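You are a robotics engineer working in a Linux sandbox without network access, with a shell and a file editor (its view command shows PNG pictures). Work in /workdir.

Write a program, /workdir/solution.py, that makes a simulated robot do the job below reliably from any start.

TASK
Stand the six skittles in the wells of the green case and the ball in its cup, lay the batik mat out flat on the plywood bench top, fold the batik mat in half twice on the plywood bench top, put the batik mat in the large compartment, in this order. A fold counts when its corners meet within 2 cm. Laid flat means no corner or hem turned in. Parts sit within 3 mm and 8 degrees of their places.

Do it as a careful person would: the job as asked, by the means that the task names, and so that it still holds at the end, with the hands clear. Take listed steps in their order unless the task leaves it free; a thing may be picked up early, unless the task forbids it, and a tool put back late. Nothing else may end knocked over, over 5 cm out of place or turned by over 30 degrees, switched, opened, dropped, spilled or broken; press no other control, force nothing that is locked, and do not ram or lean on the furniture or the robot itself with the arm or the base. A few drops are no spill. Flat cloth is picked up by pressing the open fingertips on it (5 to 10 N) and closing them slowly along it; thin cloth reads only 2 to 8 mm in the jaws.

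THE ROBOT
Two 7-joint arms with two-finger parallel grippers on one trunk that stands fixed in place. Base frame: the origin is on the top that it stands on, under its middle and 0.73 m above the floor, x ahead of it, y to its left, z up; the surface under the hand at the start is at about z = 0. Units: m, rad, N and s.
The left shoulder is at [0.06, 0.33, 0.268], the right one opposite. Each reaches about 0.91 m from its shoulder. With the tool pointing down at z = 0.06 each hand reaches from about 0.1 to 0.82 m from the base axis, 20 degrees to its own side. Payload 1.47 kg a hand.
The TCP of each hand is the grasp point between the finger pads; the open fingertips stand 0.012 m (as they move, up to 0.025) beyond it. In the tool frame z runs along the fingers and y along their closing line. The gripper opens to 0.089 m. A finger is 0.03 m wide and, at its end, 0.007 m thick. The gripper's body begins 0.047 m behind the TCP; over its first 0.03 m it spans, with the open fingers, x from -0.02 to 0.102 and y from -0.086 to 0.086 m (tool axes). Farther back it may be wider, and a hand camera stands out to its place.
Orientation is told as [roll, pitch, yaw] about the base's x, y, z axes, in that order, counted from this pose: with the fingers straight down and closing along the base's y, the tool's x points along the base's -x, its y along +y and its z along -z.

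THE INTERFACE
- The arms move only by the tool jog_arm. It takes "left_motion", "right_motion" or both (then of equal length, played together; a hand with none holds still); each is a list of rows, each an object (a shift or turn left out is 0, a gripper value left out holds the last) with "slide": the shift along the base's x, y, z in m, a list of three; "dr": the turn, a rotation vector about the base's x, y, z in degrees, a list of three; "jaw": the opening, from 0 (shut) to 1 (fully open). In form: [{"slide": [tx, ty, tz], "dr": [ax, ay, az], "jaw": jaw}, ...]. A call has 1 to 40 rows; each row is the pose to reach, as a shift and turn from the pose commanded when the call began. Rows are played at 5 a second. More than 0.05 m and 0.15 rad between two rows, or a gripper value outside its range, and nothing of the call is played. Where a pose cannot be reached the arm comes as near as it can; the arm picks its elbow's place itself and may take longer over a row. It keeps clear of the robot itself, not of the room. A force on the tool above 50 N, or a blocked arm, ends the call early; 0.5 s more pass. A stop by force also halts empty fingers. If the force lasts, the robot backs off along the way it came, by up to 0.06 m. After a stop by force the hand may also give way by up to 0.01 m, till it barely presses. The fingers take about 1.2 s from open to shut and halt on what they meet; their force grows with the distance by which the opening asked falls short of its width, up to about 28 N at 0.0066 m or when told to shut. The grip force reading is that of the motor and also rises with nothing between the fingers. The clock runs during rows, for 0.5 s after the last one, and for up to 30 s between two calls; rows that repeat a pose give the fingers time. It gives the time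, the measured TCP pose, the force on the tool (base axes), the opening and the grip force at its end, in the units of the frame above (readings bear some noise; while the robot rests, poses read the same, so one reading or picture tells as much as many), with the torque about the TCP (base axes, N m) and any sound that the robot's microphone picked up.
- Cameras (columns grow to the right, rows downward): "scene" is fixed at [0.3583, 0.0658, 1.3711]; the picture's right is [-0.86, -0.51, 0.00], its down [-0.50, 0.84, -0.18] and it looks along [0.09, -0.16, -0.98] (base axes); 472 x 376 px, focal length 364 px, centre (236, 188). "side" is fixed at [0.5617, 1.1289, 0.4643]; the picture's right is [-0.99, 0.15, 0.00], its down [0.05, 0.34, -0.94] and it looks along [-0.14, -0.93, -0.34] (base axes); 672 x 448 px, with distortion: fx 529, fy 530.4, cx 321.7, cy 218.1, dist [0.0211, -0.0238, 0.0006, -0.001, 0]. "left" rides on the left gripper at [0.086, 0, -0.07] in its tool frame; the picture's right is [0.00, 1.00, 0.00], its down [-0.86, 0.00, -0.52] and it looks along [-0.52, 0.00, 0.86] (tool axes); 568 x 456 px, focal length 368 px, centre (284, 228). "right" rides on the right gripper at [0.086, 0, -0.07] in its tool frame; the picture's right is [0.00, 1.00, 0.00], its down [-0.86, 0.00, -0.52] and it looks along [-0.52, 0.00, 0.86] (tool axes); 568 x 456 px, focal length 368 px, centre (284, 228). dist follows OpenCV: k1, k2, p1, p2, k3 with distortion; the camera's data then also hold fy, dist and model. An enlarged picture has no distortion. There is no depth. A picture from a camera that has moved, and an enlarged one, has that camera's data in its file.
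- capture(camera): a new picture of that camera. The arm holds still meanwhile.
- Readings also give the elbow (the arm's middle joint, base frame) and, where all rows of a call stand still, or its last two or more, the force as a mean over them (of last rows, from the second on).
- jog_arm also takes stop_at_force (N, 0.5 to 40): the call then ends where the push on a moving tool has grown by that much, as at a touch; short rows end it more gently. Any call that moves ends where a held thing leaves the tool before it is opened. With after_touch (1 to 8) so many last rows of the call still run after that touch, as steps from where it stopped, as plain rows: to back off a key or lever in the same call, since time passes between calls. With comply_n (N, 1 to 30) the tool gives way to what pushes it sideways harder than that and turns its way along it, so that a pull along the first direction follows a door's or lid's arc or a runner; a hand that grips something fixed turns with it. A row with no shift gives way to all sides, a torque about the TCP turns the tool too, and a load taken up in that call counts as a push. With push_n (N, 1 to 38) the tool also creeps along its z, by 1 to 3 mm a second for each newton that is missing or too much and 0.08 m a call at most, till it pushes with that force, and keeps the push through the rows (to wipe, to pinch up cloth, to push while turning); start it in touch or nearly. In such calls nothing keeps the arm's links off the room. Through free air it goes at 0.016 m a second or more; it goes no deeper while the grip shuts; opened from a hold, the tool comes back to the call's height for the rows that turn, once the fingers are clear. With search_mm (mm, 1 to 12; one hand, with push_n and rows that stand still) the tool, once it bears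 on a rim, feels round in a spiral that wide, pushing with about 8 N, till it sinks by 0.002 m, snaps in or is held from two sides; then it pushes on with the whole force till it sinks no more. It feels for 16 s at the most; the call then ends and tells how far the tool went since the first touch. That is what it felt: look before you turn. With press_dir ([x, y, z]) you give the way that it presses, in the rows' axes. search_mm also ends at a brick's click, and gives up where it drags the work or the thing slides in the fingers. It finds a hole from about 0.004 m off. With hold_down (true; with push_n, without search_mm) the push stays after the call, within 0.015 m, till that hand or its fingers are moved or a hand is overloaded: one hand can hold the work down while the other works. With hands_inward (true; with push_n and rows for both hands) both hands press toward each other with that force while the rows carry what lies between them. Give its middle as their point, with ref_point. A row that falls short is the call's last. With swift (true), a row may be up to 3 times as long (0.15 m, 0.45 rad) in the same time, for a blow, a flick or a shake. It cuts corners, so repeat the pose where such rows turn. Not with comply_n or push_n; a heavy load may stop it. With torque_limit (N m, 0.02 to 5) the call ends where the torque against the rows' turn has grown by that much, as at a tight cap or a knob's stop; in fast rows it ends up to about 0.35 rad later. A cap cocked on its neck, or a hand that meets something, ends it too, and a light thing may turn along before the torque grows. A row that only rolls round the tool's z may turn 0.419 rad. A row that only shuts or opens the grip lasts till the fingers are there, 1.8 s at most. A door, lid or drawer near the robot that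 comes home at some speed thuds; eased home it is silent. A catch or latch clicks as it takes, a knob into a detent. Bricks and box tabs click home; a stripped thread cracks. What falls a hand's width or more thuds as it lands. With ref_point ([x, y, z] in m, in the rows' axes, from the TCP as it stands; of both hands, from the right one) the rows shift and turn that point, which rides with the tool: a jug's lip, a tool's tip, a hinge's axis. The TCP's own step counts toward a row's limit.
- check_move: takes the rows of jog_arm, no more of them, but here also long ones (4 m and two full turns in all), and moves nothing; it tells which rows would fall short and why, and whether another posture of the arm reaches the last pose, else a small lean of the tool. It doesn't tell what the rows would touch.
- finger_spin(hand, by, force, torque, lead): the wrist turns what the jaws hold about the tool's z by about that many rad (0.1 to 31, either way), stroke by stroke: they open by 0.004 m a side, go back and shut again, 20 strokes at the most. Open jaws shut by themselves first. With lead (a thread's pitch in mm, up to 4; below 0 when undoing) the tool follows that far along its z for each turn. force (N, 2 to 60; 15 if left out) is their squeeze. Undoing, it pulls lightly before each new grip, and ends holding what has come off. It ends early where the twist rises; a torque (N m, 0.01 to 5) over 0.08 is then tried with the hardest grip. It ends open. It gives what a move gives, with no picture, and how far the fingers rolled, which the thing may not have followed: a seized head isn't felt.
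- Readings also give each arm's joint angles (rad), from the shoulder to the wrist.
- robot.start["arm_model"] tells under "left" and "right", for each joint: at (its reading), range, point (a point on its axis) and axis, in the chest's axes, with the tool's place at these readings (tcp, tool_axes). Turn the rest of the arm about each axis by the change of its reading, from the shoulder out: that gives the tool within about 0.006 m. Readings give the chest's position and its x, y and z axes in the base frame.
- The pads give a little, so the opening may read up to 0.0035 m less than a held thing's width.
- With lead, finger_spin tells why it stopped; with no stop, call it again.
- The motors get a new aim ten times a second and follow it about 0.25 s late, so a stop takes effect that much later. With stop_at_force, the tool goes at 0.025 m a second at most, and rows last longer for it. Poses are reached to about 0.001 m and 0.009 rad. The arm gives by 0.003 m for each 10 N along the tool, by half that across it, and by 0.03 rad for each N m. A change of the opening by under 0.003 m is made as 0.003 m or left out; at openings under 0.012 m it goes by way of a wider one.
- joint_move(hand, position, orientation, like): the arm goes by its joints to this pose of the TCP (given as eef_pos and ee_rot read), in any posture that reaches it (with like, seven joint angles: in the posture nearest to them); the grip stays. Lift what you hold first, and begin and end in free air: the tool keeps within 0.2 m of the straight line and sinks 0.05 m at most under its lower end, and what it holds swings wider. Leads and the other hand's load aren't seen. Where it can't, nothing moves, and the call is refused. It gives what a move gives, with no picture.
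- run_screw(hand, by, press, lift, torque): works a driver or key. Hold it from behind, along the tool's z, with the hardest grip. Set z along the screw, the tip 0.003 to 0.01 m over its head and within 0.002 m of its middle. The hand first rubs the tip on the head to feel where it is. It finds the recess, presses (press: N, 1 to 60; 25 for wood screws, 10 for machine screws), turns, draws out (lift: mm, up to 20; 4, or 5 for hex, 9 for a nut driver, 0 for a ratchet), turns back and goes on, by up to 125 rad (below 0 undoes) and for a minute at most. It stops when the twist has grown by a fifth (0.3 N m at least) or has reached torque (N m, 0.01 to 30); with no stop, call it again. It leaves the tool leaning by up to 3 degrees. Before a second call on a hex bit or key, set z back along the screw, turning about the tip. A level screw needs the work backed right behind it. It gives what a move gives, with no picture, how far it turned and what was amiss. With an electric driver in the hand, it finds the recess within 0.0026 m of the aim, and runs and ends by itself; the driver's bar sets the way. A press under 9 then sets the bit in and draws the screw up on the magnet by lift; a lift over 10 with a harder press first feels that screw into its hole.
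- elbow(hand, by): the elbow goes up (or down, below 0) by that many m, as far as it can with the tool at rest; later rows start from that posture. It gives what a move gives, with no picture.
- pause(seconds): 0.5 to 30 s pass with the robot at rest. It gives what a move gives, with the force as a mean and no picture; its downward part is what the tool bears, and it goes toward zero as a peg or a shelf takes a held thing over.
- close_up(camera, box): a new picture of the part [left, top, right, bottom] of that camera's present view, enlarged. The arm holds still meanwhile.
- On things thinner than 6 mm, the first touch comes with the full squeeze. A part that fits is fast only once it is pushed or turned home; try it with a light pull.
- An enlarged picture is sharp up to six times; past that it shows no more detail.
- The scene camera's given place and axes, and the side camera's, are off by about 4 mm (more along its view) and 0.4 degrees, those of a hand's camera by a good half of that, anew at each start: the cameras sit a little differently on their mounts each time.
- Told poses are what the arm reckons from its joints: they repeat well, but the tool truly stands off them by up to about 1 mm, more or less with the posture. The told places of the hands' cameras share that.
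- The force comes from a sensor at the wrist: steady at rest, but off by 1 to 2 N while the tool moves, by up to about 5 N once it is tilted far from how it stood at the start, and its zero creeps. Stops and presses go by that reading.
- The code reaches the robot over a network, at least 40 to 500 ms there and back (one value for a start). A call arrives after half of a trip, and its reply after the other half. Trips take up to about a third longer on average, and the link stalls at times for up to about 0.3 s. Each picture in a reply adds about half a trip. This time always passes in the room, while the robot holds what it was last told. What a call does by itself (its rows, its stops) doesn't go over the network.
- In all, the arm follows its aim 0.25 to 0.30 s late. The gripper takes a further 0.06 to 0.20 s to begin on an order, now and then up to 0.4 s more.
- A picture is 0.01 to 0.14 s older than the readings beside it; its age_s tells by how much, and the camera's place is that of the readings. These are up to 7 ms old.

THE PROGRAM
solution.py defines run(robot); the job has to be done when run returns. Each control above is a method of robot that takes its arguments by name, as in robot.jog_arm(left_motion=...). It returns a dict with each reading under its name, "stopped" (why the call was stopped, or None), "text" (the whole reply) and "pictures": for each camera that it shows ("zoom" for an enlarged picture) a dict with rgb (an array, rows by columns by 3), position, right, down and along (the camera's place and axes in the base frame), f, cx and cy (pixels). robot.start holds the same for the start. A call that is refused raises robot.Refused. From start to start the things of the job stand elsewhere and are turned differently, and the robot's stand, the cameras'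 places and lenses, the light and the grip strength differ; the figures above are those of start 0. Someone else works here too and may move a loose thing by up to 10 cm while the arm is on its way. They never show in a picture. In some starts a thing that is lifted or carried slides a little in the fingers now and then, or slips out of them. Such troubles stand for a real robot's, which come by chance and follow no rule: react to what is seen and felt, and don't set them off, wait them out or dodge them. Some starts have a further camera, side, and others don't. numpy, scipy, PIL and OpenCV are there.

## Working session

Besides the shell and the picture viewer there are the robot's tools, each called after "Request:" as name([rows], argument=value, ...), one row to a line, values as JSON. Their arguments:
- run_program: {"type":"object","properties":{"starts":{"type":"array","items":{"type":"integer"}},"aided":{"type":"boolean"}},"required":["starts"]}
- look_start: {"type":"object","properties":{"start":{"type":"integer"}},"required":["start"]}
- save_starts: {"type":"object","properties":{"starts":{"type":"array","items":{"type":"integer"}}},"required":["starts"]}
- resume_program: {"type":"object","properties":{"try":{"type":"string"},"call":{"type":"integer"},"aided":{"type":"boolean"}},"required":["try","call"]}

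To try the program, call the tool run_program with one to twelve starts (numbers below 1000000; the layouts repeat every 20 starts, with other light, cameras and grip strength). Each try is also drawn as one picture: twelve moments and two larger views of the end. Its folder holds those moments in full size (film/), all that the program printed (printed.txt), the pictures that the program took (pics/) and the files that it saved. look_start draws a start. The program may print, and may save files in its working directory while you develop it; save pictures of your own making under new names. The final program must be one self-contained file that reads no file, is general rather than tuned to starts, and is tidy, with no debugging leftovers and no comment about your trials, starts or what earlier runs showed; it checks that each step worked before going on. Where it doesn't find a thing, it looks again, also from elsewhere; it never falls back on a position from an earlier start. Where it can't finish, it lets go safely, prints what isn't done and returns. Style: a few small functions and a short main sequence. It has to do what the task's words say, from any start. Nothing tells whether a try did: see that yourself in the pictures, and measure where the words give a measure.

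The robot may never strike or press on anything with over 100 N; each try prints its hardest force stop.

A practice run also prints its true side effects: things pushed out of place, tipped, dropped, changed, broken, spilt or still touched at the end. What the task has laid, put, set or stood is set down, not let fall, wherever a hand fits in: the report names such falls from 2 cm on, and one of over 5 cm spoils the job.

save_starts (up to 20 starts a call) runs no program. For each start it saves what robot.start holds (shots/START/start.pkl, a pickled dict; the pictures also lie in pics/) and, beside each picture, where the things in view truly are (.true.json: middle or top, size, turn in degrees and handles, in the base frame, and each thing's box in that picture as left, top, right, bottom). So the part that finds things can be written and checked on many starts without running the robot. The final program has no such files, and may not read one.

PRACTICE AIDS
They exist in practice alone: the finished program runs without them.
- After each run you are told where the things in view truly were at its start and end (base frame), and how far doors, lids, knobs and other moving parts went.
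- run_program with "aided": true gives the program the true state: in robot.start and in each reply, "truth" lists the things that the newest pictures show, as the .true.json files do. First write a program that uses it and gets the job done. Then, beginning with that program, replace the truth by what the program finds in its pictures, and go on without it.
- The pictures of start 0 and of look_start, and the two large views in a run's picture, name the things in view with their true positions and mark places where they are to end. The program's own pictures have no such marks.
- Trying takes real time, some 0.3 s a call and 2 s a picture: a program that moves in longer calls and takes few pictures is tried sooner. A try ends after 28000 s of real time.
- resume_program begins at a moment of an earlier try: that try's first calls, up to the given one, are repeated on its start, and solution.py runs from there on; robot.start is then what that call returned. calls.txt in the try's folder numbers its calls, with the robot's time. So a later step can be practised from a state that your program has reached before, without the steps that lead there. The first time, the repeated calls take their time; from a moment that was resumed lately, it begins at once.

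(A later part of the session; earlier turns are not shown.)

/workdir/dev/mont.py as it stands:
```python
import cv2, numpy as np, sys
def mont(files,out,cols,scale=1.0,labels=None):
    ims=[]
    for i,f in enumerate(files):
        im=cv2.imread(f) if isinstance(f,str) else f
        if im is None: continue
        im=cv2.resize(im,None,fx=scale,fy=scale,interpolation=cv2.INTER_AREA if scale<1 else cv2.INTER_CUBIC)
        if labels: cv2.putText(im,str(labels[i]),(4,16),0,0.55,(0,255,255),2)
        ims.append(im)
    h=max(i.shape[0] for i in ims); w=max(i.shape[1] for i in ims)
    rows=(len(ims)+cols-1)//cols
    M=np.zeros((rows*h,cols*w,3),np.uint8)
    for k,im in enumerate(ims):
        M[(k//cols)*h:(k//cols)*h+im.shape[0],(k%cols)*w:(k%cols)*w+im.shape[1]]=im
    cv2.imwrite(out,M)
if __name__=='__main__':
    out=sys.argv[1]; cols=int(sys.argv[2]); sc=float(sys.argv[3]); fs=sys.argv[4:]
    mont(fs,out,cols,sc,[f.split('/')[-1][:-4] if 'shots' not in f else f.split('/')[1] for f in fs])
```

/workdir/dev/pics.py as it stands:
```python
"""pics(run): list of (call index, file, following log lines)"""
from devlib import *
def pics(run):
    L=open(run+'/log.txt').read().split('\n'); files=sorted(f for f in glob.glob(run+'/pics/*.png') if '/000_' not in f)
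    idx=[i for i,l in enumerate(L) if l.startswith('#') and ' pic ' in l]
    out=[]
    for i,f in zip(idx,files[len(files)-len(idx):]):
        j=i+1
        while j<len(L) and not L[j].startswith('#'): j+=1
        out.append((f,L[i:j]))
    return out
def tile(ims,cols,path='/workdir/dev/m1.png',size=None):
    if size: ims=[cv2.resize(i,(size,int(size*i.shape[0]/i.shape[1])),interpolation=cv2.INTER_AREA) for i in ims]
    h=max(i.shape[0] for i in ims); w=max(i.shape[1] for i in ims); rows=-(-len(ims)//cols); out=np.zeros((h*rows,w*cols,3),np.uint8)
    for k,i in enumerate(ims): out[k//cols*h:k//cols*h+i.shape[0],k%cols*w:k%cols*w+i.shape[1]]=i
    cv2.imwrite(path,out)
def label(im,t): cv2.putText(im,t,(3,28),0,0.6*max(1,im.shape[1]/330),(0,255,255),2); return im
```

```bash
cd /workdir; cat dev/parts/o_spread.py dev/parts/p_fold.py dev/parts/q_pack.py
```

```text
class Spreading(Cloth):
    """Laying the mat out flat."""

    def sides(self, view):
        """The mat's rectangle, with its long sides running left as nearly like those of the site as can be."""
        frame, half = view.rectangle()
        return Frame(frame.origin, frame.ahead * np.sign(frame.ahead @ self.site.ahead)), half

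    def trail(self, hand):
        """Let the mat hang from one hand and draw it out along the bench."""
        arm, lane, s = self.rig.arms[hand], self.lanes[hand], SIDE[hand]
        def pose(place, z, lean=0.0):
            return {hand: (at(place, z), tool(arm.outward(place), lean, arm.outward(place)))}
        self.rig.rise([hand], 0.16)
        self.held[hand] = Pinch(self.held[hand].spot, s)
        self.carry(pose(lane.origin, 0.36, 0.2), pose(lane(0, -s * 0.2), 0.51, 0.8), pose(lane(0, s * 0.05), 0.27),
                   {hand: (at(lane(0, s * 0.24), 0.1), self.held[hand].axes(-s * lane.left))})

    def put_down(self, span):
        """Lay the mat down from both hands, its lower end pointing away from the robot."""
        self.rig.rise(HANDS, 0.12)
        self.lay(self.site, span, 0.235, -1, -0.12, 0.05)

    def set_down(self):
        """After a mishap: draw out on the bench what the hands still hold, and take them away."""
        rig = self.rig
        for hand in [hand for hand in self.held if not self.holds(hand)]:
            del self.held[hand]
            rig.jaws({hand: 0.05})
            rig.park(hand)
        if any(rig.place(hand)[2] > UNROLL_Z + 0.02 for hand in self.held):
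            with contextlib.suppress(Trouble):
                if len(self.held) == 2:
                    self.put_down(np.clip(self.span() - 0.02, self.least_span(self.held), 0.35))
                else:
                    self.trail(*self.held)
        if self.held:
            self.let_go(*self.held)

    def first_pinch(self, view):
        """The hand and the pinch to begin with: a free corner, else a hem far from the middle, else a tuft."""
        order = np.argsort(-np.linalg.norm(view.outline - view.middle, axis=1))
        for spot in [c for c in view.corners if c.clean] + [view.spot(tip) for tip in view.outline[order[::20]]]:
            for hand in sorted(HANDS, key=lambda hand: self.rig.arms[hand].radius(spot.tip)):
                if self.reaches(hand, spot):
                    return hand, self.easier(hand, Pinch(spot, 1))
        cells = view.places(np.argwhere(view.mask)[::25, ::-1])
        walls = np.linalg.norm(cells[:, None] - self.kit.case.world(WALLS)[::4, :2], axis=2).min(1)
        room = np.minimum(walls, view.read(ndimage.distance_transform_edt(view.mask), cells) * view.cell)
        return "left", self.easier("left", TuftPinch(Spot(cells[room.argmax()], self.kit.case.ahead), 1, 0.0))

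    def tail(self, holder):
        """The spot of a trailed mat that is to be taken next, and how far it lies from the holding hand."""
        view, hand = self.look(self.lanes[holder].origin), self.rig.place(holder)[:2]
        reach = np.linalg.norm(view.outline - hand, axis=1)
        corners = [c for c in view.corners if c.score > 0.8 and gap(c.tip, hand) > reach.max() - (0.1 if c.clean else 0.03)]
        spot = max(corners, key=lambda c: gap(c.tip, hand) + 0.1 * c.clean, default=view.spot(view.outline[reach.argmax()]))
        log("tail", spot.tip, spot.score, spot.alone, gap(spot.tip, hand))
        return spot, gap(spot.tip, hand)

    def hang_out(self, view):
        """Let the mat hang from one end after the other, so that its layers part, and lay it down along a diagonal."""
        holder, pinch = self.first_pinch(view)
        self.take({holder: pinch})
        if (abs(self.kit.case.local(view.outline)) < HALF_CASE).all(1).any():
            self.rig.rise([holder], 0.42)
        for last in (False, False, False, True):
            self.trail(holder)
            tail, length = self.tail(holder)
            holder = OTHER[holder]
            self.take({holder: Pinch(tail, SIDE[holder])})
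            if length > 0.35 or last:
                break
            self.let_go(OTHER[holder])
            self.rig.park(OTHER[holder])
        self.put_down(self.stretch(self.site) - 0.02)
        self.let_go(*HANDS)

    def hem_choices(self, hand, spots, frame, way):
        """The pinches at a hand's spot that its wrist can carry along, the easiest first."""
        arm, spot, facing = self.rig.arms[hand], spots[hand], (-way, 0) if way else (0, -SIDE[hand])
        other = np.linspace(self.rig.arms[OTHER[hand]].shoulder[:2], spots[OTHER[hand]].tip, 8)
        if not self.reaches(hand, spot) or min(distance_to_path(point, arm.shoulder[:2], spot.tip) for point in other) < 0.15:
            return []
        chord = abreast(spots["left"].tip, spots["right"].tip)
        stations = [(spot.tip, spot.inward), (spot.tip, chord(*facing) - chord.origin),
                    *((frame(0.22 * way * end, SIDE[hand] * 0.13), frame(*facing) - frame.origin) for end in (0, -1, 1))]
        strains = sorted((abs(np.unwrap([arm.twist(place, bearing(inward) + camera * RIGHT_ANGLE)
                                         for place, inward in stations])).max(), camera) for camera in (1, -1))
        pinches = [HemPinch(spot, camera, 0.03, facing) for strain, camera in strains if strain < 2.75]
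        return [pinch for pinch in pinches if hand_clearance(pinch.pose(TOUCH_Z), 0.04, self.kit.tops()) > 0.012]

    def hem_pinches(self, spots, frame, way):
        """Pinches at {hand: spot} for carrying the mat ahead (1), back (-1) or apart (0) in a frame; None if the arms can't."""
        for pair in itertools.product(*(self.hem_choices(hand, spots, frame, way) for hand in HANDS)):
            pinches = dict(zip(HANDS, pair))
            cameras = [[pinch.place() + out * pinch.camera * left_of(pinch.spot.inward) for out in (0, 0.05, 0.1)] for pinch in pair]
            if (min(itertools.starmap(gap, itertools.product(*cameras))) > 0.07
                    and gap(pair[0].place(), pair[1].place()) > self.least_span(pinches)):
                return pinches

    def take_hems(self, pinches):
        self.take(pinches, {hand: [pinch.pose(z) for z in (0.1, 0.02, 0.1, 0.17)] for hand, pinch in pinches.items()})

    def pull_apart(self, pairs):
        """Draw a heap out along the bench by two opposite hems; tells whether it had such."""
        site = self.site
        choices = (self.hem_pinches(dict(zip(HANDS, pair)), site, 0) for pair in pairs.opposite()
                   if unit(pair[0].tip - pair[1].tip) @ unit(site.left + site.ahead / 2) > 0.1)
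        pinches = next(filter(None, choices), None)
        if pinches:
            self.take_hems(pinches)
            self.bring(Frame(site(0, 0.19 - self.span() / 2), site.ahead), self.span(), 0.05)
            self.rig.move({"right": (at(site(0, -0.26), 0.05), None)}, stop_at_force=3)
            log("span", self.span()); tick(f"p{self.span():.2f}")
            self.let_go(*HANDS)
        return bool(pinches)

    def lay_by_edge(self, pairs):
        """Lift the mat by the best edge that shows, and draw it onto the site; tells whether there was one.

        A nearly flat mat is flipped, so that a corner that is tucked under comes to the top, where it can be ironed."""
        for pair, way in itertools.product(pairs.in_line(), (1, -1)):
            spots = dict(zip(HANDS, pair[::-way]))
            long = gap(pair[0].tip, pair[1].tip) > 0.24
            frame, drop, widest = (self.site, 0.275, 0.4) if long else (Frame(self.site.origin, -self.site.left), 0.395, 0.26)
            pinches = self.hem_pinches(spots, frame, way)
            if pinches:
                self.take_hems(pinches)
                span = self.stretch(frame, drop + 0.025, widest)
                tick(f"{'L' if long else 's'}{way}:{gap(pair[0].tip, pair[1].tip):.2f}>{span:.2f}")
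                way *= -1 if self.shares[-1] > NEARLY_FLAT else 1
                self.lay(frame, max(span - 0.01, self.least_span(pinches)), drop, way, way * (drop - 0.025) / 2)
                self.let_go(*HANDS)
                return True
        return False

    def iron_corners(self, view):
        """Turn down the corners of the spread mat, as far as the hands have room."""
        frame, (short, long) = self.sides(view)
        for (hand, s), way in itertools.product(SIDE.items(), (1, -1)):
            corner = Spot(frame(way * short, s * long), -way * frame.ahead - s * frame.left)
            pinch = self.easier(hand, Ironing(corner, 1, 0.07))
            if self.reaches(hand, corner) and hand_clearance(pinch.closing(FULL_OPENING), FULL_OPENING, self.kit.tops()) > 0.012:
                self.iron(hand, pinch)
        self.ironed = True

    def flips(self):
        return sum(share > NEARLY_FLAT for share in self.shares)

    def is_spread(self, view):
        """Whether the mat lies flat. A kinked corner passes more easily the longer it has defied being laid anew."""
        return self.ironed and view.lies_flat(min(1 + 0.25 * self.flips(), 2))

    def flatten(self, view):
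        """Open the mat out further: by its hems as long as that gains ground, else by hanging it. At last, iron it."""
        self.choose_sites()
        if not self.ironed and view.lies_flat(5 if self.flips() else 1.6):
            tick("I")
            return self.iron_corners(view)
        share = float(view.area) / (LONG * SHORT)
        folded, self.ironed = self.ironed and share < 0.7, False
        self.shares.append(share)
        gaining = not folded and max(self.shares[-2:]) > min(max(self.shares[:-2], default=0) + 0.03, 0.85)
        moves = [self.pull_apart] * (share < 0.28) + [self.lay_by_edge] + [self.pull_apart] * (share < 0.42)
        pairs = HemPairs(view, self.last_hold)
        if not (gaining and any(move(pairs) for move in moves)):
            self.shares = []
            tick("H")
            self.hang_out(view)


class Folding(Spreading):
    """Folding the flat mat."""

    def fold_lengthwise(self, view):
        """Lift the mat by its long middle line, so that the long edges meet, and draw it down again.

        The hems land in a swift move that makes them trail, or else one that curls outward would be tucked under."""
        frame, (short, long) = self.sides(view)
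        self.take({hand: RidgePinch(End(frame(0, s * long), -s * frame.left, short), s, 0.024) for hand, s in SIDE.items()})
        self.carry({hand: (at(self.rig.place(hand), 0.175), None) for hand in HANDS}, step=0.02)
        span = self.span() - 0.002
        self.carry(self.both(self.site, 0.18, span - 0.005, 0.185), self.both(self.site, 0.18, span - 0.005, 0.17))
        self.rig.order("pause", seconds=1.0)
        self.carry(self.both(self.site, 0.044, span - 0.005, 0.117), step=0.15, swift=True)
        self.carry(self.both(self.site, -0.045, span, 0.046), self.both(self.site, -0.06, span, 0.036), step=0.02)
        self.let_go(*HANDS)

    def lift_end(self, pinch, ahead):
        """Pinch up an end of the folded mat, again and again till no layer stays behind on the bench."""
        rig = self.rig
        for _ in range(4):
            self.take({"right": pinch})
            end, start = pinch.spot, rig.place("right")[:2]
            self.carry({"right": (at(start + 0.07 * end.inward, 0.11), None)}, step=0.025)
            view = MatView(rig.picture("right"), end.tip, 0.19)
            bared = [end.tip + a * end.inward + b * ahead for a in (0.005, 0.01, 0.015, 0.02) for b in np.arange(-0.02, 0.06, 0.01)]
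            log("behind", view.outline is not None and np.nan_to_num(view.read(view.mask, bared)).mean()); true_mat("lifted")
            if view.outline is None or np.nan_to_num(view.read(view.mask, bared)).mean() < 0.15:
                return
            self.carry({"right": (at(start - 0.005 * end.inward, 0.047), None)}, step=0.025)
            self.let_go("right")
            pinch.depth += 0.002
        raise Trouble("the lower layer would not come along")

    def top_layer(self):
        self.rig.park(*HANDS)
        return TopLayer(self.look())

    def extent(self, frame, way, about):
        """How far to the left (1) or the right (-1) in a frame the mat ends on the bare bench, if that shows about there."""
        view = MatView(self.rig.close_up(frame.origin, 0.25), frame.origin)
        if view.outline is not None:
            across, along = (frame.local(view.outline) * way).T
            bare = abs(view.read(view.u, view.outline + 0.012 * way * frame.left)) < 0.2
            along = along[bare & (abs(across) < 0.055) & (abs(along - about) < 0.035)]
            if len(along) > 30:
                return np.median(along)

    def fold_across(self, view):
        """Turn one end of the folded mat over onto the other, and draw it on till the crease lies in the middle.

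        The upper layer gains on the lower one round the crease, so the end where it is the shorter is taken."""
        frame, (short, long) = self.sides(view)
        top = max((TopLayer(view, [end]) for end in (-1, 1)), key=lambda top: top.slip[0])
        s = int(np.sign(frame.local(top.corner)[1]))
        pinch = StackPinch(End(frame(0, s * long), -s * frame.left, short), s, 0.036, offset=0.02 * frame.ahead)
        self.lift_end(pinch, frame.ahead)
        end = End(pinch.spot.tip - 2 * s * long * frame.left, s * frame.left, short)
        def short_of(distance, z):
            place = end.tip + (pinch.depth + distance) * end.inward + pinch.offset + 0.002 * frame.ahead
            return {"right": (at(place, z), None)}
        self.carry(short_of(0.18, 0.17), step=0.025)
        middle = long - CREASE - (self.extent(frame, -s, long) or long)
        self.carry(short_of(0.11, 0.16), step=0.025)
        end, distance = self.look_from("right", end, MatView.match_end), 0.055
        self.carry(short_of(0.075, 0.115), step=0.02)
        for _ in range(6):
            self.carry(short_of(distance, 0.075), step=0.01)
            crease = self.extent(frame, s, middle + 0.015)
            spare = (distance - 0.015) / 1.7 if crease is None else crease - middle
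            log("crease", s, distance, crease, spare)
            if spare < 0.0015 and distance < 0.03 or distance < 0.001:
                break
            distance = np.clip(distance - min(1.7 * spare, 0.025), 0, 0.028)
        self.let_go("right")
        self.iron_end(end, frame.ahead)

    def iron_end(self, end, ahead):
        """Iron the loose corners of the folded mat, and first the whole end if that lies turned back."""
        top = self.top_layer()
        mark("r", top)
        lanes = [(-0.045, 0.115), (0.05, 0.115), (-0.045, 0.085)] if top.hidden > 2 else []
        for side, depth in [*lanes, (0.05, 0.085)]:
            self.iron("right", Ironing(Spot(end.tip + side * ahead, end.inward), 1, depth))
        self.iron("right", Sweep(Spot(end.tip + 0.055 * ahead, end.inward), 1, 0.09))


# ---------------------------------------------------------------- putting the mat away

TOUCH_N = 3                           # this light a touch draws the top layer along and leaves the rest
TRAIL = 0.14                          # the towed mat swings in behind the hand like a trailer of this length
PLATE = np.array([(a, b) for a in np.linspace(-0.175, 0.03, 8) for b in (-0.073, 0, 0.073)])


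def tow(corners, angle, goal, loose):
    """Stations along the lines between the corners: the hand's x and y, the mat's heading and the hand's.

    The hand may twist the mat toward the goal's heading, but only toward the side of the loose hems (1 for left):
    the other way round, the top layer would fan out."""
    places = np.vstack([corners[0], *(np.linspace(a, b, 2 + int(gap(a, b) / 0.02))[1:] for a, b in zip(corners, corners[1:]))])
    stations = []
    for place, step in zip(places[1:], np.diff(places, axis=0)):
        aim = bearing(step) + np.clip(wrap(goal - bearing(step)), -1.4, 1.4)
        twist = loose * np.clip(2 * loose * wrap(aim - angle), 0.04, 0.35)
        angle += step @ left_of(heading(angle)) / TRAIL + 5 * twist * np.hypot(*step)
        stations.append([*place, angle, angle + twist])
    return np.array(stations)


def footprints(stations):
    """The points that the folded mat covers at each station."""
    ahead = heading(stations[:, 2]).T[:, None]
    return stations[:, None, :2] + PLATE[:, :1] * ahead + PLATE[:, 1:] * ahead[..., ::-1] * (-1, 1)


class Packing(Folding):
    """Towing the folded mat over the case's wall into the compartment, since its layers would part if it hung."""

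    def off_case(self, points):
        return (abs(self.kit.case.local(points)) - HALF_CASE).max(-1)

    def ways_in(self, start, angle, loose):
        """Paths from the start into the compartment, by one bend or two."""
        for way in (1, -1):
            goal = Frame(self.kit.case(*COMPARTMENT), way * self.kit.case.ahead)
            far = [[goal(-back, side)] for back in (0.12, 0.18, 0.24, 0.3) for side in np.arange(-0.24, 0.25, 0.06)]
            for first, back, side in itertools.product([[], *far], (-0.03, 0.03, 0.09, 0.16), np.linspace(-0.04, 0.04, 5)):
                yield tow([start, *first, goal(-back, side), goal(0.079, 0)], angle, bearing(goal.ahead), loose)

    def cost(self, path):
        """How awkward a path is: by how askew the mat ends, by what it brushes, by backing and by the reach."""
        points, case = footprints(path), self.kit.case
        askew = abs(np.sin(path[-1, 2] - bearing(case.ahead)))
        parts = np.linalg.norm(case.local(points)[..., None, :] - np.vstack([WELLS, CUP]), axis=-1).min()
        astray = (self.bench.room_at(points) == 0) & (self.off_case(points) > 0.03)
        backing = np.maximum(-(np.diff(path[:, :2], axis=0) * heading(path[1:, 2]).T).sum(1), 0).sum()
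        reach = self.rig.arms["left"].radius(path[:, :2]).max()
        return (8 * askew + 100 * max(0.04 - parts, 0) + 10 * max(0.055 - parts, 0) + 3 * astray.mean(1).max()
                + 30 * backing + 5 * max(reach - 0.7, 0) + 0.01 * len(path))

    def poses(self, pinch, path):
        """The hand's poses along a path: low over the bench, and from where it rises for the case's wall."""
        near = np.minimum.accumulate(self.off_case(footprints(path)).min(1))
        heights = np.minimum(np.interp(near, (0.015, 0.045), (0.074, 0.04)),
                             np.interp(np.linalg.norm(path[:, :2] - path[-1, :2], axis=1), (0, 0.05, 0.08), (0.045, 0.062, 0.074)))
        poses = [self.rig.arms["left"].leaning(at(station, z), pinch.axes(-heading(station[3]))) for station, z in zip(path, heights)]
        low = max((near > 0.045).sum(), 1)
        return poses[:low], poses[low:]

    def plan(self, pinch, loose):
        """The hand's poses along the best way in that the arm can follow; this also settles the camera's side."""
        arm, heads, inward = self.rig.arms["left"], self.kit.tops(), pinch.spot.inward
        for path in sorted(self.ways_in(pinch.closing(0)[0][:2], bearing(-inward), loose), key=self.cost)[:120]:
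            for pinch.camera in (-1, 1):
                transfer, entry = self.poses(pinch, path)
                if (all(hand_clearance(pose, 0.03, heads) > 0.01 for pose in entry)
                        and arm.posture(pinch.pose(SAFE_Z), self.rig.joints("left"), [pinch.pose(0.02), *transfer, *entry]) is not None):
                    log("plan", pinch.camera, round(self.cost(path), 2), path[len(transfer) - 1], np.degrees([bearing(-inward), path[len(transfer) - 1, 2], path[-1, 2]]), len(transfer), len(entry))
                    return transfer, entry
        raise Trouble("there is no way to tow the mat into the case")

    def stroke(self, hand, place, shift):
        """Draw the upper layers along by a light touch of the shut fingertips."""
        rig, arm = self.rig, self.rig.arms[hand]
        poses = [arm.leaning(at(place, 0.1), tool(arm.outward(place) + side)) for side in (0, -0.8, 0.8, -1.6, 1.6)]
        poses = [(at(place, 0.003) - FINGERTIP * axes[:, 2], axes) for _, axes in poses]
        place, axes = max(poses, key=lambda pose: min(hand_clearance(pose, 0, self.kit.tops()), 0.025))
        rig.travel({hand: (at(place, 0.06), axes)}, {hand: [(place, axes)]}, 0.0)
        rig.move({hand: (place, axes)}, stop_at_force=2)
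        rig.jaws({hand: 0.0}, rest=4, push_n=TOUCH_N, hold_down=True)
        rig.move({hand: (rig.place(hand) + at(shift, 0), None)}, step=0.003, push_n=TOUCH_N)
        rig.move({hand: (at(rig.place(hand), 0.06), None)})

    def align(self, hand, aim):
        """Stroke the top layer till its corner lies on those below, with the slip that is aimed at."""
        for _ in range(3):
            top = self.top_layer()
            mark("a", top)
            error = top.slip - aim
            shift = np.clip(error, -0.003, 0.003) - error
            if top.hidden > 6 or not 0.004 < np.hypot(*shift) < 0.045:
                return
            self.stroke(hand, top.corner + (0.055, 0.04) @ top.axes, shift @ top.axes)

    def put_away(self, view):
        """Take the folded mat by its last crease and tow it into the compartment."""
        self.kit.survey()
        (frame, (short, long)), (along, across) = view.rectangle(), TopLayer(view).axes
        way = np.sign(along @ frame.left)
        pinch = CreasePinch(End(frame(0, way * long), -way * frame.left, short), 1, 0.036)
        transfer, entry = self.plan(pinch, -np.sign(across @ left_of(along)))
        self.take({"left": pinch}, {"left": [pinch.pose(0.02), *transfer, *entry]})
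        self.carry(*({"left": pose} for pose in transfer))
        true_mat("staged")
        if not self.kit.unmoved():
            raise Trouble("the case has been moved")
        self.carry(*({"left": pose} for pose in entry))
        self.let_go("left", width=0.033)
        self.align("left", (0.003, 0))

    def lies_inside(self, view):
        return (abs(self.kit.case.local(view.outline) - COMPARTMENT) < HALF_COMPARTMENT + 0.002).all()
```

```bash
cd /workdir; cat dev/parts/d_bench.py dev/parts/f_kit.py
```

```text
# ---------------------------------------------------------------- the bench

class Bench(Plan):
    """The free part of the bench top, from the scene camera."""

    def __init__(self, rig, picture):
        super().__init__(picture, (0.5, 0.0), 0.7, z=0.005, cell=0.004)
        self.arms = rig.arms
        wood = ((abs(self.u) < 0.12) & (abs(self.v) < 0.1) & (self.light > 30)).astype(np.uint8)
        wood = cv2.morphologyEx(wood, cv2.MORPH_OPEN, disc(5))
        x, y = np.moveaxis(self.places(np.indices(wood.shape)[::-1].transpose(1, 2, 0)), -1, 0)
        free = cv2.fillConvexPoly(np.zeros_like(wood), cv2.convexHull(cv2.findNonZero(wood)), 1)
        free &= (x > 0.125) & (y > WALL_Y) & (y < rig.arms["left"].shoulder[1] + 0.04)
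        coloured = ((self.u > 0.25) & (self.v < 0.33 * self.u) & (self.light > 20)).astype(np.uint8)
        for blob in cv2.findContours(cv2.morphologyEx(coloured, cv2.MORPH_OPEN, disc(2)),
                                     cv2.RETR_EXTERNAL, cv2.CHAIN_APPROX_SIMPLE)[0]:
            cv2.fillConvexPoly(free, cv2.convexHull(blob), 0)
        self.room = ndimage.distance_transform_edt(free) * self.cell

    def room_at(self, places):
        return np.nan_to_num(self.read(self.room, np.atleast_2d(places)))

    def site(self, cover, grips, angles):
        """The frame (origin, ahead) with most room for the points in cover and easy reach to those in grips.

        The first of the angles is preferred."""
        x, y, angle = (g.ravel() for g in np.meshgrid(np.arange(0.2, 0.65, 0.01), np.arange(-0.35, 0.25, 0.01),
                                                      np.radians(angles)))
        origin, ahead = np.c_[x, y], heading(angle).T
        margin = np.full(len(x), 0.06)
        for a, b in cover:
            margin = np.minimum(margin, self.room_at(origin + a * ahead + b * left_of(ahead.T).T) - 0.02)
        for hand, points in grips.items():
            for a, b in points:
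                place = origin + a * ahead + b * left_of(ahead.T).T
                own, other = (self.arms[h].radius(place) for h in (hand, OTHER[hand]))
                margin = np.minimum.reduce([margin, own - 0.25, 0.69 - own, other - 0.3, place[:, 1] - WALL_Y - 0.11])
        best = np.argmax(margin - 0.02 * abs(angle - np.radians(angles[0])))
        log("site", origin[best], np.degrees(angle[best]), "margin", margin[best])
        return Frame(origin[best], ahead[best])


class Frame:
    """A place and a direction on the bench."""

    def __init__(self, origin, ahead):
        self.origin, self.ahead, self.left = np.asarray(origin, float), unit(ahead), left_of(unit(ahead))

    def __call__(self, ahead, left):
        return self.origin + ahead * self.ahead + left * self.left

    def local(self, points):
        return (np.asarray(points) - self.origin) @ np.c_[self.ahead, self.left]

    def world(self, points):
        """Points in space, given as ahead, left and height."""
        return np.c_[self.origin + points[:, :2] @ [self.ahead, self.left], points[:, 2]]

    def moved(self, change):
        return Frame(self.origin + change[:2], heading(bearing(self.ahead) + change[2]))


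def abreast(left, right):
    """The frame between two places that has the one to its left and the other to its right."""
    return Frame((left[:2] + right[:2]) / 2, left_of(right - left))


# ---------------------------------------------------------------- the skittles and the ball

HAND_CAMERA, CAMERA_VIEW = np.array([0.086, 0, -0.07]), np.array([-0.517, 0, 0.856])


def hand_clearance(pose, width, points):
    """How far points stay from the fingers, the gripper's body and its camera."""
    local = (points - pose[0]) @ pose[1]
    local[:, 1] = abs(local[:, 1])
    boxes = np.array([[(-0.015, width / 2, -1), (0.015, width / 2 + 0.007, FINGERTIP)],
                      [(-0.013, width / 2, -1), (0.013, width / 2 + 0.017, FINGERTIP - 0.012)],
                      [(-0.013, 0, -1), (0.013, 0.062, -0.022)],
                      [(-0.022, 0, -1), (0.022, 0.06, -0.046)],
                      [(-0.04, 0, -1), (0.04, 0.06, -0.075)],
                      [(0.065, 0, -1), (0.102, 0.03, -0.046)]])
    boxes[2:, 0, 1] = -1
    return np.maximum(boxes[:, None, 0] - local, local - boxes[:, None, 1]).max(2).min()


def distance_to_path(point, a, b):
    return gap(point, a + np.clip((point - a) @ (b - a) / max((b - a) @ (b - a), 1e-9), 0, 1) * (b - a))


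class Kit:
    """Standing the skittles in their wells and the ball in its cup, with the left hand."""

    def __init__(self, rig):
        self.rig, self.arm = rig, rig.arms["left"]
        self.case, self.skittles, self.ball = None, [], None
        self.calibrated, self.load, self.in_hand = False, None, None

    def survey(self):
        """Find the case, and the parts in its frame, with the scene camera."""
        rig = self.rig
        rig.park(*HANDS)
        for _ in range(3):
            rough = CaseView(rig.picture("scene")).rough_case()
            view = rough and CaseView(rig.close_up(rough.origin, 0.22))
            rough = view and view.rough_case()
            case = rough and view.fit_case([rough.moved((0, 0, k * RIGHT_ANGLE)) for k in range(4)])
            if case:
                skittles, ball = view.find_skittles(case), view.find_ball()
                self.case, self.skittles = case, [case.local(foot) for foot in skittles]
                self.ball = None if ball is None else case.local(ball)
                log("survey", case.origin, np.degrees(bearing(case.ahead)), view.quality, np.round(self.skittles, 4).tolist(), self.ball)
                true_parts(self)
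                return
        raise Trouble("the case is not to be seen")

    def unmoved(self):
        """Whether the scene camera still sees the case where it was."""
        case = CaseView(self.rig.close_up(self.case.origin, 0.22)).fit_case([self.case], 0)
        log("unmoved", case and (case.origin - self.case.origin) * 1000)
        return case is not None and gap(case.origin, self.case.origin) < 0.01

    def look(self):
        """A picture from the hand, which also tells where exactly the case stands."""
        view = CaseView(self.rig.picture("left"))
        case = view.fit_case([self.case], 0 if self.calibrated else 4)
        log("look", view.quality, case and ((case.origin - self.case.origin) * 1000, np.degrees(wrap(bearing(case.ahead) - bearing(self.case.ahead)))))
        if case is None:
            raise Trouble("the case is no longer where it was")
        self.case = case
        return view

    def calibrate(self):
        """Look at the wells from three sides, to learn how the hand's and the scene camera truly sit."""
        rig, rough, views = self.rig, self.case, []
        target = at(self.case(0, -0.06), RIM_Z)
        for side in (-1.6, 0.0, 1.6):
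            axes = tool(self.arm.outward(target) + side, 0.25, self.arm.outward(target))
            for _ in range(3):
                place, axes = self.arm.leaning(target - axes @ (HAND_CAMERA + 0.24 * CAMERA_VIEW), axes)
            rig.travel({"left": (place, axes)})
            views.append(self.look())
        self.case, error = calibrate(views, self.case)
        rig.errors["left"] = rig.errors["left"] + error
        scene_axes = np.array([rig.scene[axis] for axis in ("right", "down", "along")])
        rig.errors["scene"] = scene_axes @ at(self.case.origin - rough.origin, 0)
        self.calibrated = True
        log("calibrated", self.case.origin, np.degrees(bearing(self.case.ahead)), rig.errors["left"] * 1000, rig.errors["scene"] * 1000)

    def tops(self):
        """Points round the skittles as they stand in their wells."""
        return self.case.world(np.vstack([hoop(well, 0.012, z)[::6] for well in WELLS for z in (0.05, 0.08)]))

    def free_wells(self):
        return [well for well in WELLS if all(gap(well, skittle) > 0.009 for skittle in self.skittles)]

    def loose_skittles(self):
        return [skittle for skittle in self.skittles if all(gap(well, skittle) > 0.009 for well in WELLS)]

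    def ball_in_cup(self):
        return self.ball is not None and gap(self.ball, CUP) < 0.008

    def route(self, foot, target):
        """The way for a part, in the case's frame, and the height its foot needs on it."""
        entry = np.array([target[0], DIVIDER + 0.02])
        others = [s for s in self.skittles + [self.ball] if s is not None and gap(s, foot) > 0.006]
        room = min((distance_to_path(s, *leg) for s in others for leg in ((foot, entry), (entry, target))), default=1)
        return ([entry, target], RIM_Z + 0.012) if room > 0.031 else ([target], 0.095)

    def ball_grip(self, foot, skittles):
        """The tool's axes that leave most room round the ball at this foot, and that room."""
        floor = np.vstack([hoop(foot, radius, FLOOR_Z) for radius in np.arange(0.01, 0.045, 0.004)])
        walls = np.vstack([WALLS + at((x, y), z) for x in (-0.0015, 0.0015) for y in (-0.0015, 0.0015) for z in (0.001, -0.008)])
        things = self.case.world(np.vstack([floor, walls, *(SKITTLE.skin(0.003)[::5] + at(s, FLOOR_Z) for s in skittles)]))
        centre = at(self.case(*foot), FLOOR_Z + BALL_RADIUS + 0.005 * (gap(foot, CUP) < 0.005))
        choices = []
        for side in np.radians(np.arange(-140, 141, 7)):
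            axes = self.arm.leaning(centre + 0.04 * UP, tool(self.arm.outward(centre) + side))[1]
            choices.append((min(hand_clearance((centre - axes @ BALL.in_hand, axes), 0.037, things), 0.006) - 3e-4 * abs(side), axes))
        return max(choices, key=lambda choice: choice[0])[::-1]

    def pose(self, shape, foot, z, axes):
        """The hand's pose when the part in it has its foot at a place in the case's frame."""
        return {"left": (at(self.case(*foot), z + shape.grip) - axes @ self.in_hand, axes)}

    def foot(self, shape):
        """Where the foot of the part in the hand is now."""
        place, axes = self.rig.pose("left")
        return place + axes @ self.in_hand - shape.grip * UP

    def learn_foot(self, shape, foot):
        self.in_hand = self.in_hand + (foot - self.foot(shape)) @ self.rig.pose("left")[1]

    def holds(self, shape):
        width = 2 * np.interp(shape.grip, shape.heights, shape.radii)
        return width - 0.008 < self.rig.opening("left") < width + 0.004

    def pick(self, shape, foot, axes):
        """Take the part that stands at foot, as the hand's camera finds it."""
        rig, self.in_hand = self.rig, shape.in_hand
        rig.travel(self.pose(shape, foot, 0.115 - shape.grip, axes), {"left": [self.pose(shape, foot, FLOOR_Z, axes)["left"]]}, 0.07)
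        seen, score = self.look().fit_part(shape, at(self.case(*foot), FLOOR_Z))
        log("pick", (self.case.local(seen[:2]) - foot) * 1000, score, seen)
        if score < 0.6 or gap(seen[:2], self.case(*foot)) > 0.012:
            raise Trouble("a part is no longer where it was")
        foot = self.case.local(seen[:2])
        rig.go(self.pose(shape, foot, 0.03, axes), step=0.01, width=0.037 if shape is BALL else 0.034)
        if not rig.move(self.pose(shape, foot, FLOOR_Z, axes), stop_at_force=6):
            raise Trouble("the fingers met something beside a part")
        rig.jaws({"left": 0.0}, rows=5, rest=2)
        if not self.holds(shape):
            raise Trouble("a part was not caught")
        self.load = shape, foot, axes
        self.learn_foot(shape, seen)
        log("in hand", self.in_hand * 1000)
        return foot

    def carry(self, shape, *waypoints):
        self.rig.go(*waypoints, step=0.025)
        if not self.holds(shape):
            raise Trouble("a part slipped out of the fingers")

    def release(self):
        rig, self.load = self.rig, None
        width = rig.opening("left")
        rig.jaws({"left": max(width + 0.006, 0.028)}, rest=1)
        rig.move({"left": (rig.place("left") + 0.04 * UP, None)}, step=0.02)

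    def put_back(self):
        """After a mishap: set a part that is still held down where it was taken, and let go."""
        rig = self.rig
        if self.load and self.holds(self.load[0]):
            shape, foot, axes = self.load
            rig.rise(["left"], SAFE_Z)
            if not self.unmoved():
                self.survey()
            rig.travel(self.pose(shape, foot, FLOOR_Z + 0.012, axes))
            rig.move(self.pose(shape, foot, FLOOR_Z - 0.001, axes), stop_at_force=4)
        if rig.place("left")[2] < SAFE_Z:
            self.release()

    def seat(self, shape, target, rest_z, axes):
        """Lower the held part into its place, aiming by the hand's camera, and let go."""
        rig = self.rig
        for attempt in range(5):
            self.carry(shape, self.pose(shape, target, RIM_Z + 0.004, axes))
            seen, score = self.look().fit_part(shape, self.foot(shape), 0.0015)
            log("held", (seen - self.foot(shape)) * 1000, "tool", (seen - self.foot(shape)) @ axes * 1000, round(score, 2), "lean", round(np.degrees(np.arccos(-axes[2, 2]))))
            true_parts(self, self.foot(shape))
            if score > 0.35:
                self.learn_foot(shape, seen)
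            self.carry(shape, self.pose(shape, target, WELL_Z + 0.004, axes))
            rig.move(self.pose(shape, target, rest_z - 0.001, axes), step=0.002, stop_at_force=4)
            log("short by", (self.foot(shape) - at(self.case(*target), rest_z)) * 1000)
            if self.foot(shape)[2] < rest_z + 0.008:
                return self.release()
            self.learn_foot(shape, at(self.foot(shape), WELL_Z - 0.001))
        raise Trouble("a part would not go into its place")

    def stand_skittle(self, well):
        foot = min(self.loose_skittles(), key=lambda s: (self.route(s, well)[1], gap(s, (0.13, 0.05))))
        stops, z = self.route(foot, well)
        far = at(max(self.case(*foot), self.case(*well), key=self.arm.radius), z + SKITTLE.grip)
        axes = self.arm.leaning(far, tool(self.arm.outward(far)))[1]
        foot = self.pick(SKITTLE, foot, axes)
        self.carry(SKITTLE, *(self.pose(SKITTLE, stop, z, axes) for stop in (foot, *stops)))
        self.seat(SKITTLE, well, FLOOR_Z, axes)

    def cup_ball(self):
        (first, a), (last, b) = (self.ball_grip(foot, self.skittles) for foot in (self.ball, CUP))
        log("ball room", a, b)
        foot = self.pick(BALL, self.ball, first)
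        self.carry(BALL, self.pose(BALL, foot, 0.09, first), self.pose(BALL, CUP, 0.09, last))
        self.seat(BALL, CUP, 0.008, last)

    def step(self):
        """Put one more part in its place; the ball goes last, unless the next skittle would bar its cup."""
        if len(self.skittles) < len(WELLS) or self.ball is None:
            raise Trouble("a part is missing")
        wells = self.free_wells()
        if not self.ball_in_cup():
            if not wells or self.ball_grip(CUP, self.skittles + wells[:1])[1] < self.ball_grip(CUP, [])[1] - 0.001:
                return self.cup_ball()
        self.stand_skittle(wells[0])

    def done(self):
        return not self.free_wells() and self.ball_in_cup()

    def fill(self):
        """Put the parts in their places one by one, looking at the case after each."""
        for _ in range(18):
            try:
                self.survey()
                if self.done():
                    return
                if not self.calibrated:
                    self.calibrate()
                    self.survey()
                self.step()
            except Trouble as trouble:
                print(f"Trying again, since {trouble}.")
                self.put_back()
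        raise Trouble("the skittles and the ball would not all go into their places")
```

```bash
cd /workdir; for d in runs/089_start* runs/088_start* runs/087_start*; do [ -f $d/log.txt ] || continue; echo "== $d $(grep -m1 -A4 'step1 sides' $d/log.txt | grep -o 'sides \[[^]]*\]\|gaps.*' | tr '\n' ' ') $(grep -B8 -m1 'step1 sides' $d/log.txt | grep '^   top' | tr -s ' \n' ' ')  $(grep '^   middle' $d/log.txt | head -2 | awk '{printf "%.1f ", $2*1000}')"; done 2>/dev/null | cut -c1-200; cat dev/main_s2.py
```

```text
== runs/089_start152 sides [142 411] gaps [  6   7 412 413 418 419]   top 0 [3. 1.] top 0 [ 0. -0.]   0.0 1.0 
== runs/089_start153 sides [145 412] gaps [  6   7 412 413 419 420]   top 0 [0. 1.] top 0 [5. 1.]   -4.0 1.5 
== runs/089_start154 sides [144 415] gaps [  2   4 417 417 418 419]   top 0 [3. 1.] top 0 [2. 1.]   0.0 -2.5 
== runs/089_start155 sides [142 408] gaps [  9  10 410 412 416 418]   top 0 [4. 0.] top 0 [ 0. -0.]   -0.5 -0.5 
== runs/089_start156 sides [143 412] gaps [  8  24 404 409 417 422]   top 0 [1. 1.] top 0 [5. 1.]   2.0 0.0 
== runs/089_start157    
== runs/089_start158 sides [145 417] gaps [ 11  28 406 417 418 429]   top 0 [1. 2.] top 0 [13. -2.]   1.0 0.0 
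== runs/089_start159 sides [142 416] gaps [  9  10 411 412 417 418]   top 0 [5. 2.] top 0 [2. 1.]   0.5 0.0 
== runs/089_start160 sides [141 410] gaps [  9  10 416 417 417 418]   top 0 [ 2. -0.] top 0 [ 3. -0.]   -1.0 -1.0 
== runs/089_start162 sides [143 417] gaps [ 10  23 406 407 417 418]   top 0 [5. 2.] top 0 [2. 2.]   1.0 0.5 
== runs/089_start163 sides [143 410] gaps [ 13  14 411 412 414 414]   top 0 [3. 2.] top 0 [-0. 2.]   2.0 -1.0 
== runs/089_start164 sides [144 414] gaps [  3   4 414 416 417 418]   top 0 [2. 2.] top 0 [2. 2.]   -1.0 0.5 
== runs/088_start143 sides [145 417] gaps [ 11  26 412 413 418 419]   top 0 [4. 0.] top 0 [3. 0.]   0.0 0.5 
== runs/087_start143 sides [145 416] gaps [ 32  36 414 414 418 421]   top 0 [4. 1.] top 0 [3. 1.]   0.0 0.5 
DEV.update(limit=480)
def kinks(mat, view):
    c = true_mat(); f = mat.sides(view)[0]; P = f.local(c[:, :2]); sg = np.sign(P); d = P - sg * (0.145, 0.205); e = (d - np.median(d, 0)) * -sg
    return "(" + " ".join(f"{k}{'n' if sg[k, 0] < 0 else 'f'}:{np.hypot(*np.maximum(e[k], 0))*1000:.0f},{c[k, 2]*1000:.0f}" for k in range(4) if max(*e[k], c[k, 2]) > 0.006) + ")" if view.area > 0.95 * LONG * SHORT else ""
def work(robot):
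    rig = dev_rig(robot); kit = Kit(rig); rig.park(*HANDS); rig.picture("scene")
    t = [t for t in DEV["truth"] if "case" in t["name"]][0]
    kit.case = Frame(t["centre"][:2], heading(np.radians(t["yaw"])))
    mat = Packing(rig, kit); mat.choose_sites(); view = mat.look(); DEV["limit"] += rig.now["clock"]
    for k in range(12):
        try: mat.flatten(view)
        except Trouble as e:
            print("Looking again", e); NOTES.append(f"<{e}>"[:40]); mat.set_down()
        rig.park(*HANDS); view = mat.look(); shape(view, "spread")
        ok = mat.is_spread(view); NOTES.append("S" + ("" if ok else "!") + f"{view.flaws()[0].max()*1000:.0f}/{view.flaws()[1]*1000:.0f}@{rig.now['clock']:.0f}" + kinks(mat, view))
        if ok: break
        tick("")
    DEV.update(limit=1e9)
    mat.fold_lengthwise(view); rig.park(*HANDS); view = mat.look(); note(mat, view, 1, view.lies_folded(LONG))
    return " ".join(NOTES)
```

```bash
cd /workdir; grep -n -m1 -B42 'step1 sides' runs/089_start158/log.txt | cut -c1-230; cat dev/t55.py; cat dev/devlib.py | head -60
```

```text
426-#248 t517.3 joint L [0.38 0.48 0.48] r[   0   63 -180] F[-0.2, 0.3, -0.3] o88.8 c0.05 s0.1
427-#249 t520.0 joint R [ 0.501 -0.349  0.639] r[  0  63 180] F[-0.5, -0.2, -0.2] o88.8 c0.06 s0.6
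428-#250 pic {'camera': 'scene'}
429-#251 pic {'camera': 'scene', 'box': [180, 164, 317, 273]}
430-    area 0.1187 whole True [([0.644, -0.217], 159, np.float32(1.0), True), ([0.458, 0.15], -106, np.float32(1.0), True), ([0.205, 0.015], -20, np.float32(1.0), True), ([0.39, -0.348], 70, np.float32(1.0), True)]
431-   MAT  [[0.46, 0.153, 0.001], [0.648, -0.218, 0.001], [0.389, -0.35, 0.003], [0.203, 0.016, 0.001]] open 0.98 top 0.011 {}
432-   MAT step0 [[0.46, 0.153, 0.001], [0.648, -0.218, 0.001], [0.389, -0.35, 0.003], [0.203, 0.016, 0.001]] open 0.98 top 0.011 {}
433-   step0 sides [290 408] area 0.998 flaws [1 4 2 2] 4 true [[149, 209, 1], [144, -207, 1], [-146, -205, 3], [-143, 206, 1]] gaps [291 291 411 416 503 508]
434-   call 251
435-   MAT  [[0.46, 0.153, 0.001], [0.648, -0.218, 0.001], [0.389, -0.35, 0.003], [0.203, 0.016, 0.001]] open 0.98 top 0.011 {}
436-   MAT  [[0.46, 0.153, 0.001], [0.648, -0.218, 0.001], [0.389, -0.35, 0.003], [0.203, 0.016, 0.001]] open 0.98 top 0.011 {}
437-#252 t525.7 jog_a L [0.38 0.48 0.48] r[   0   63 -180] F[0.0, 0.2, -0.2] o40.0 c0.04 s0.0 R [ 0.5  -0.35  0.64] r[  0  63 180] F[-0.3, -0.3, 0.0] o40.0 c0.06 s0.6
438-#253 t528.6 joint L [0.341 0.059 0.19 ] r[  0   0 118] F[-0.2, 0.2, -0.1] o40.0 c0.23 s-0.0
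439-#254 t531.3 joint R [ 0.507 -0.26   0.19 ] r[  0   0 118] F[0.2, -0.3, -0.6] o40.0 c0.12 s0.6
440-#255 t532.5 jog_a L [0.341 0.059 0.17 ] r[  0   0 118] F[-0.1, 0.3, -0.5] o40.0 c0.23 s-0.0 R [ 0.507 -0.261  0.17 ] r[  0   0 118] F[0.3, -0.4, -0.6] o40.0 c0.12 s0.6
441-#256 pic {'camera': 'left'}
442-   middle 0.0010000000000000113
443-   take left [0.33 0.08] -> [0.333 0.083] -63 0.0 False
444-#257 pic {'camera': 'right'}
445-   middle 1.0408340855860843e-17
446-   take right [ 0.518 -0.282] -> [ 0.517 -0.279] 117 0.0 False
447-#258 t536.2 jog_a L [0.343 0.061 0.058] r[  0   0 117] F[0.0, 0.4, -0.7] o40.0 c0.21 s0.0 R [ 0.506 -0.258  0.058] r[  0   0 117] F[0.2, -0.3, -0.4] o40.0 c0.14 s0.6
448-#259 t538.5 jog_a L [0.344 0.062 0.03 ] r[  0   0 118] F[-0.1, 0.3, -0.7] o40.0 c0.21 s0.0 R [ 0.506 -0.258  0.03 ] r[  0   0 117] F[0.2, -0.2, -0.2] o40.0 c0.14 s0.6
449-#260 t540.5 jog_a L [0.346 0.06  0.025] r[  0   0 118] F[-1.8, 1.6, 8.3] o40.5 c0.21 s0.0 R [ 0.508 -0.258  0.026] r[  0   0 117] F[-1.8, 0.0, 7.9] o40.5 c0.15 s0.6
450-#261 t545.3 jog_a L [0.345 0.06  0.026] r[  0   1 117] F[-0.5, -0.4, 5.4] o2.4 c0.21 s0.0 R [ 0.508 -0.258  0.026] r[  0   0 118] F[-2.4, -0.1, 8.8] o2.4 c0.15 s0.6
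451-#262 t546.6 jog_a L [0.344 0.062 0.044] r[  0   0 117] F[0.2, -0.2, -0.2] o2.4 c0.21 s0.0 R [ 0.506 -0.257  0.044] r[  0   0 118] F[0.1, 0.0, -0.2] o2.4 c0.14 s0.6
452-#263 t549.1 jog_a L [0.344 0.061 0.175] r[  0   0 117] F[-0.1, 0.2, -0.4] o2.4 c0.23 s-0.0 R [ 0.507 -0.258  0.175] r[  0   0 118] F[0.1, -0.2, -0.9] o2.4 c0.12 s0.6
453-#264 t551.5 jog_a L [0.499 0.156 0.17 ] r[  0   0 115] F[-0.4, 0.2, -0.4] o2.4 c0.24 s-0.0 R [ 0.648 -0.163  0.169] r[  0   0 115] F[0.0, -0.3, -0.6] o2.4 c0.21 s0.8
454-#265 t553.6 pause
455-#266 t555.8 jog_a L [0.377 0.097 0.117] r[  0   0 115] F[0.0, 0.1, -0.4] o2.4 c0.22 s0.0 R [ 0.523 -0.22   0.117] r[  0   0 115] F[0.1, -0.1, -0.8] o2.4 c0.13 s0.7
456-#267 t558.3 jog_a L [0.28  0.056 0.036] r[  0   0 115] F[0.1, 0.2, -0.1] o2.4 c0.21 s0.0 R [ 0.431 -0.266  0.036] r[  0   0 115] F[0.1, -0.3, -0.2] o2.4 c0.11 s0.6
457-#268 t561.5 jog_a L [0.28  0.056 0.036] r[  0   0 115] F[0.1, 0.2, -0.1] o40.5 c0.21 s0.0 R [ 0.431 -0.267  0.036] r[  0   0 115] F[0.5, -0.4, -0.4] o40.5 c0.11 s0.6
458-#269 t563.4 jog_a L [0.28  0.056 0.19 ] r[  0   0 115] F[-0.3, 0.0, -0.3] o40.5 c0.25 s-0.0 R [ 0.431 -0.266  0.19 ] r[  0   0 115] F[0.2, -0.4, -0.5] o40.5 c0.06 s0.7
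459-#270 t566.6 joint L [0.38  0.481 0.48 ] r[   0   63 -180] F[0.4, 0.3, -0.6] o40.5 c0.04 s0.0
460-#271 t569.4 joint R [ 0.499 -0.35   0.64 ] r[  0  63 180] F[-0.3, -0.2, -0.5] o40.5 c0.05 s0.6
461-#272 pic {'camera': 'scene'}
462-#273 pic {'camera': 'scene', 'box': [173, 158, 308, 266]}
463-    area 0.0606 whole True [([0.386, 0.135], -105, np.float32(1.0), True), ([0.432, -0.299], 65, np.float32(0.12), True), ([0.26, 0.071], -18, np.float32(0.02), True), ([0.56, -0.239], 159, np.float32(0.91), False)]
464-   MAT  [[0.388, 0.138, 0.002], [0.562, -0.241, 0.001], [0.543, -0.262, 0.003], [0.39, 0.127, 0.001]] open 0.53 top 0.024 {}
465-   top 0 [1. 2.]
466-   top 0 [13. -2.]
467-   MAT step1 [[0.388, 0.138, 0.002], [0.562, -0.241, 0.001], [0.543, -0.262, 0.003], [0.39, 0.127, 0.001]] open 0.53 top 0.024 {}
468:   step1 sides [145 417] area 0.510 flaws [5 1 9 6] 8 true [[68, 214, 2], [69, -203, 1], [43, -214, 3], [65, 203, 1]] gaps [ 11  28 406 417 418 429]
import sys,re; sys.path.insert(0,'/workdir/dev')
from pics import *
ims=[]
for run in sorted(glob.glob('/workdir/runs/0[78][0-9]_*')):
    if run.split('/')[-1][:3] not in ('078','081','089'): continue
    L=open(run+'/log.txt').read().split('\n')
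    for f,l in pics(run):
        b=[x for x in l if 'behind' in x]
        if not b: continue
        i=L.index(l[0]); o=re.findall(r' o([\d.]+)',L[i-1])[-1]
        m=[x for x in l if 'MAT' in x]; C=np.array(eval(re.search(r'\[\[.*?\]\]',m[0])[0])); p=cam(f)
        k=np.argsort(np.linalg.norm(C[:,:2]-p['position'][:2],axis=1))[:2]
        im=cv2.imread(f)
        ims.append((C[k,2].min(),label(im,'%s o%s b%.1f z%d/%d d%d'%(run[-3:],o,float(b[0].split()[1] if b[0].split()[1]!='False' else 0),*(1000*C[k,2]),1000*gap(*C[k])))))
ims.sort(key=lambda x:x[0]); print(len(ims))
tile([i for _,i in ims],7,size=285)
import json, glob, os, pickle, sys
for _f in sorted(glob.glob('/workdir/dev/parts/[a-y]_*.py')): exec(compile(open(_f).read(),_f,'exec'))
np.set_printoptions(precision=4,suppress=True,linewidth=170)
from mont import mont
def cam(f):
    if f.endswith('.png'): f=f[:-4]
    c=json.load(open(f+'.json')); c['rgb']=np.ascontiguousarray(cv2.imread(f+'.png')[:,:,::-1])
    for k in ('position','right','down','along'): c[k]=np.array(c[k])
    return c
def drawmat(pic,v,corners=None):
    im=cv2.remap(pic['rgb'],v.pixels,None,cv2.INTER_LINEAR)[:,:,::-1].copy()
    px=lambda p:tuple(int(round(t)) for t in (p-v.origin)/v.cell)
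    if v.outline is not None:
        cv2.polylines(im,[np.array([px(p) for p in v.outline])],True,(0,255,0),1)
    im=im[::-1].copy(); H=im.shape[0]; fl=lambda p:(px(p)[0],H-1-px(p)[1])
    for c in (v.corners if corners is None else corners):
        cv2.circle(im,fl(c.tip),4,(0,0,255),1); cv2.line(im,fl(c.tip),fl(c.tip-0.02*c.inward),(0,0,255),1)
        cv2.putText(im,'%.2f %d'%(c.score,c.alone),fl(c.tip-0.03*c.inward),0,0.45,(0,0,255),1)
    return im
def log(*a): print("  ",*a)
class FakeRig:
    def __init__(s,start): s.arms={h:Arm(start,h) for h in HANDS}; s.scene=start['pictures']['scene']
def start(n): return pickle.load(open(f'/workdir/shots/{n}/start.pkl','rb'))
```

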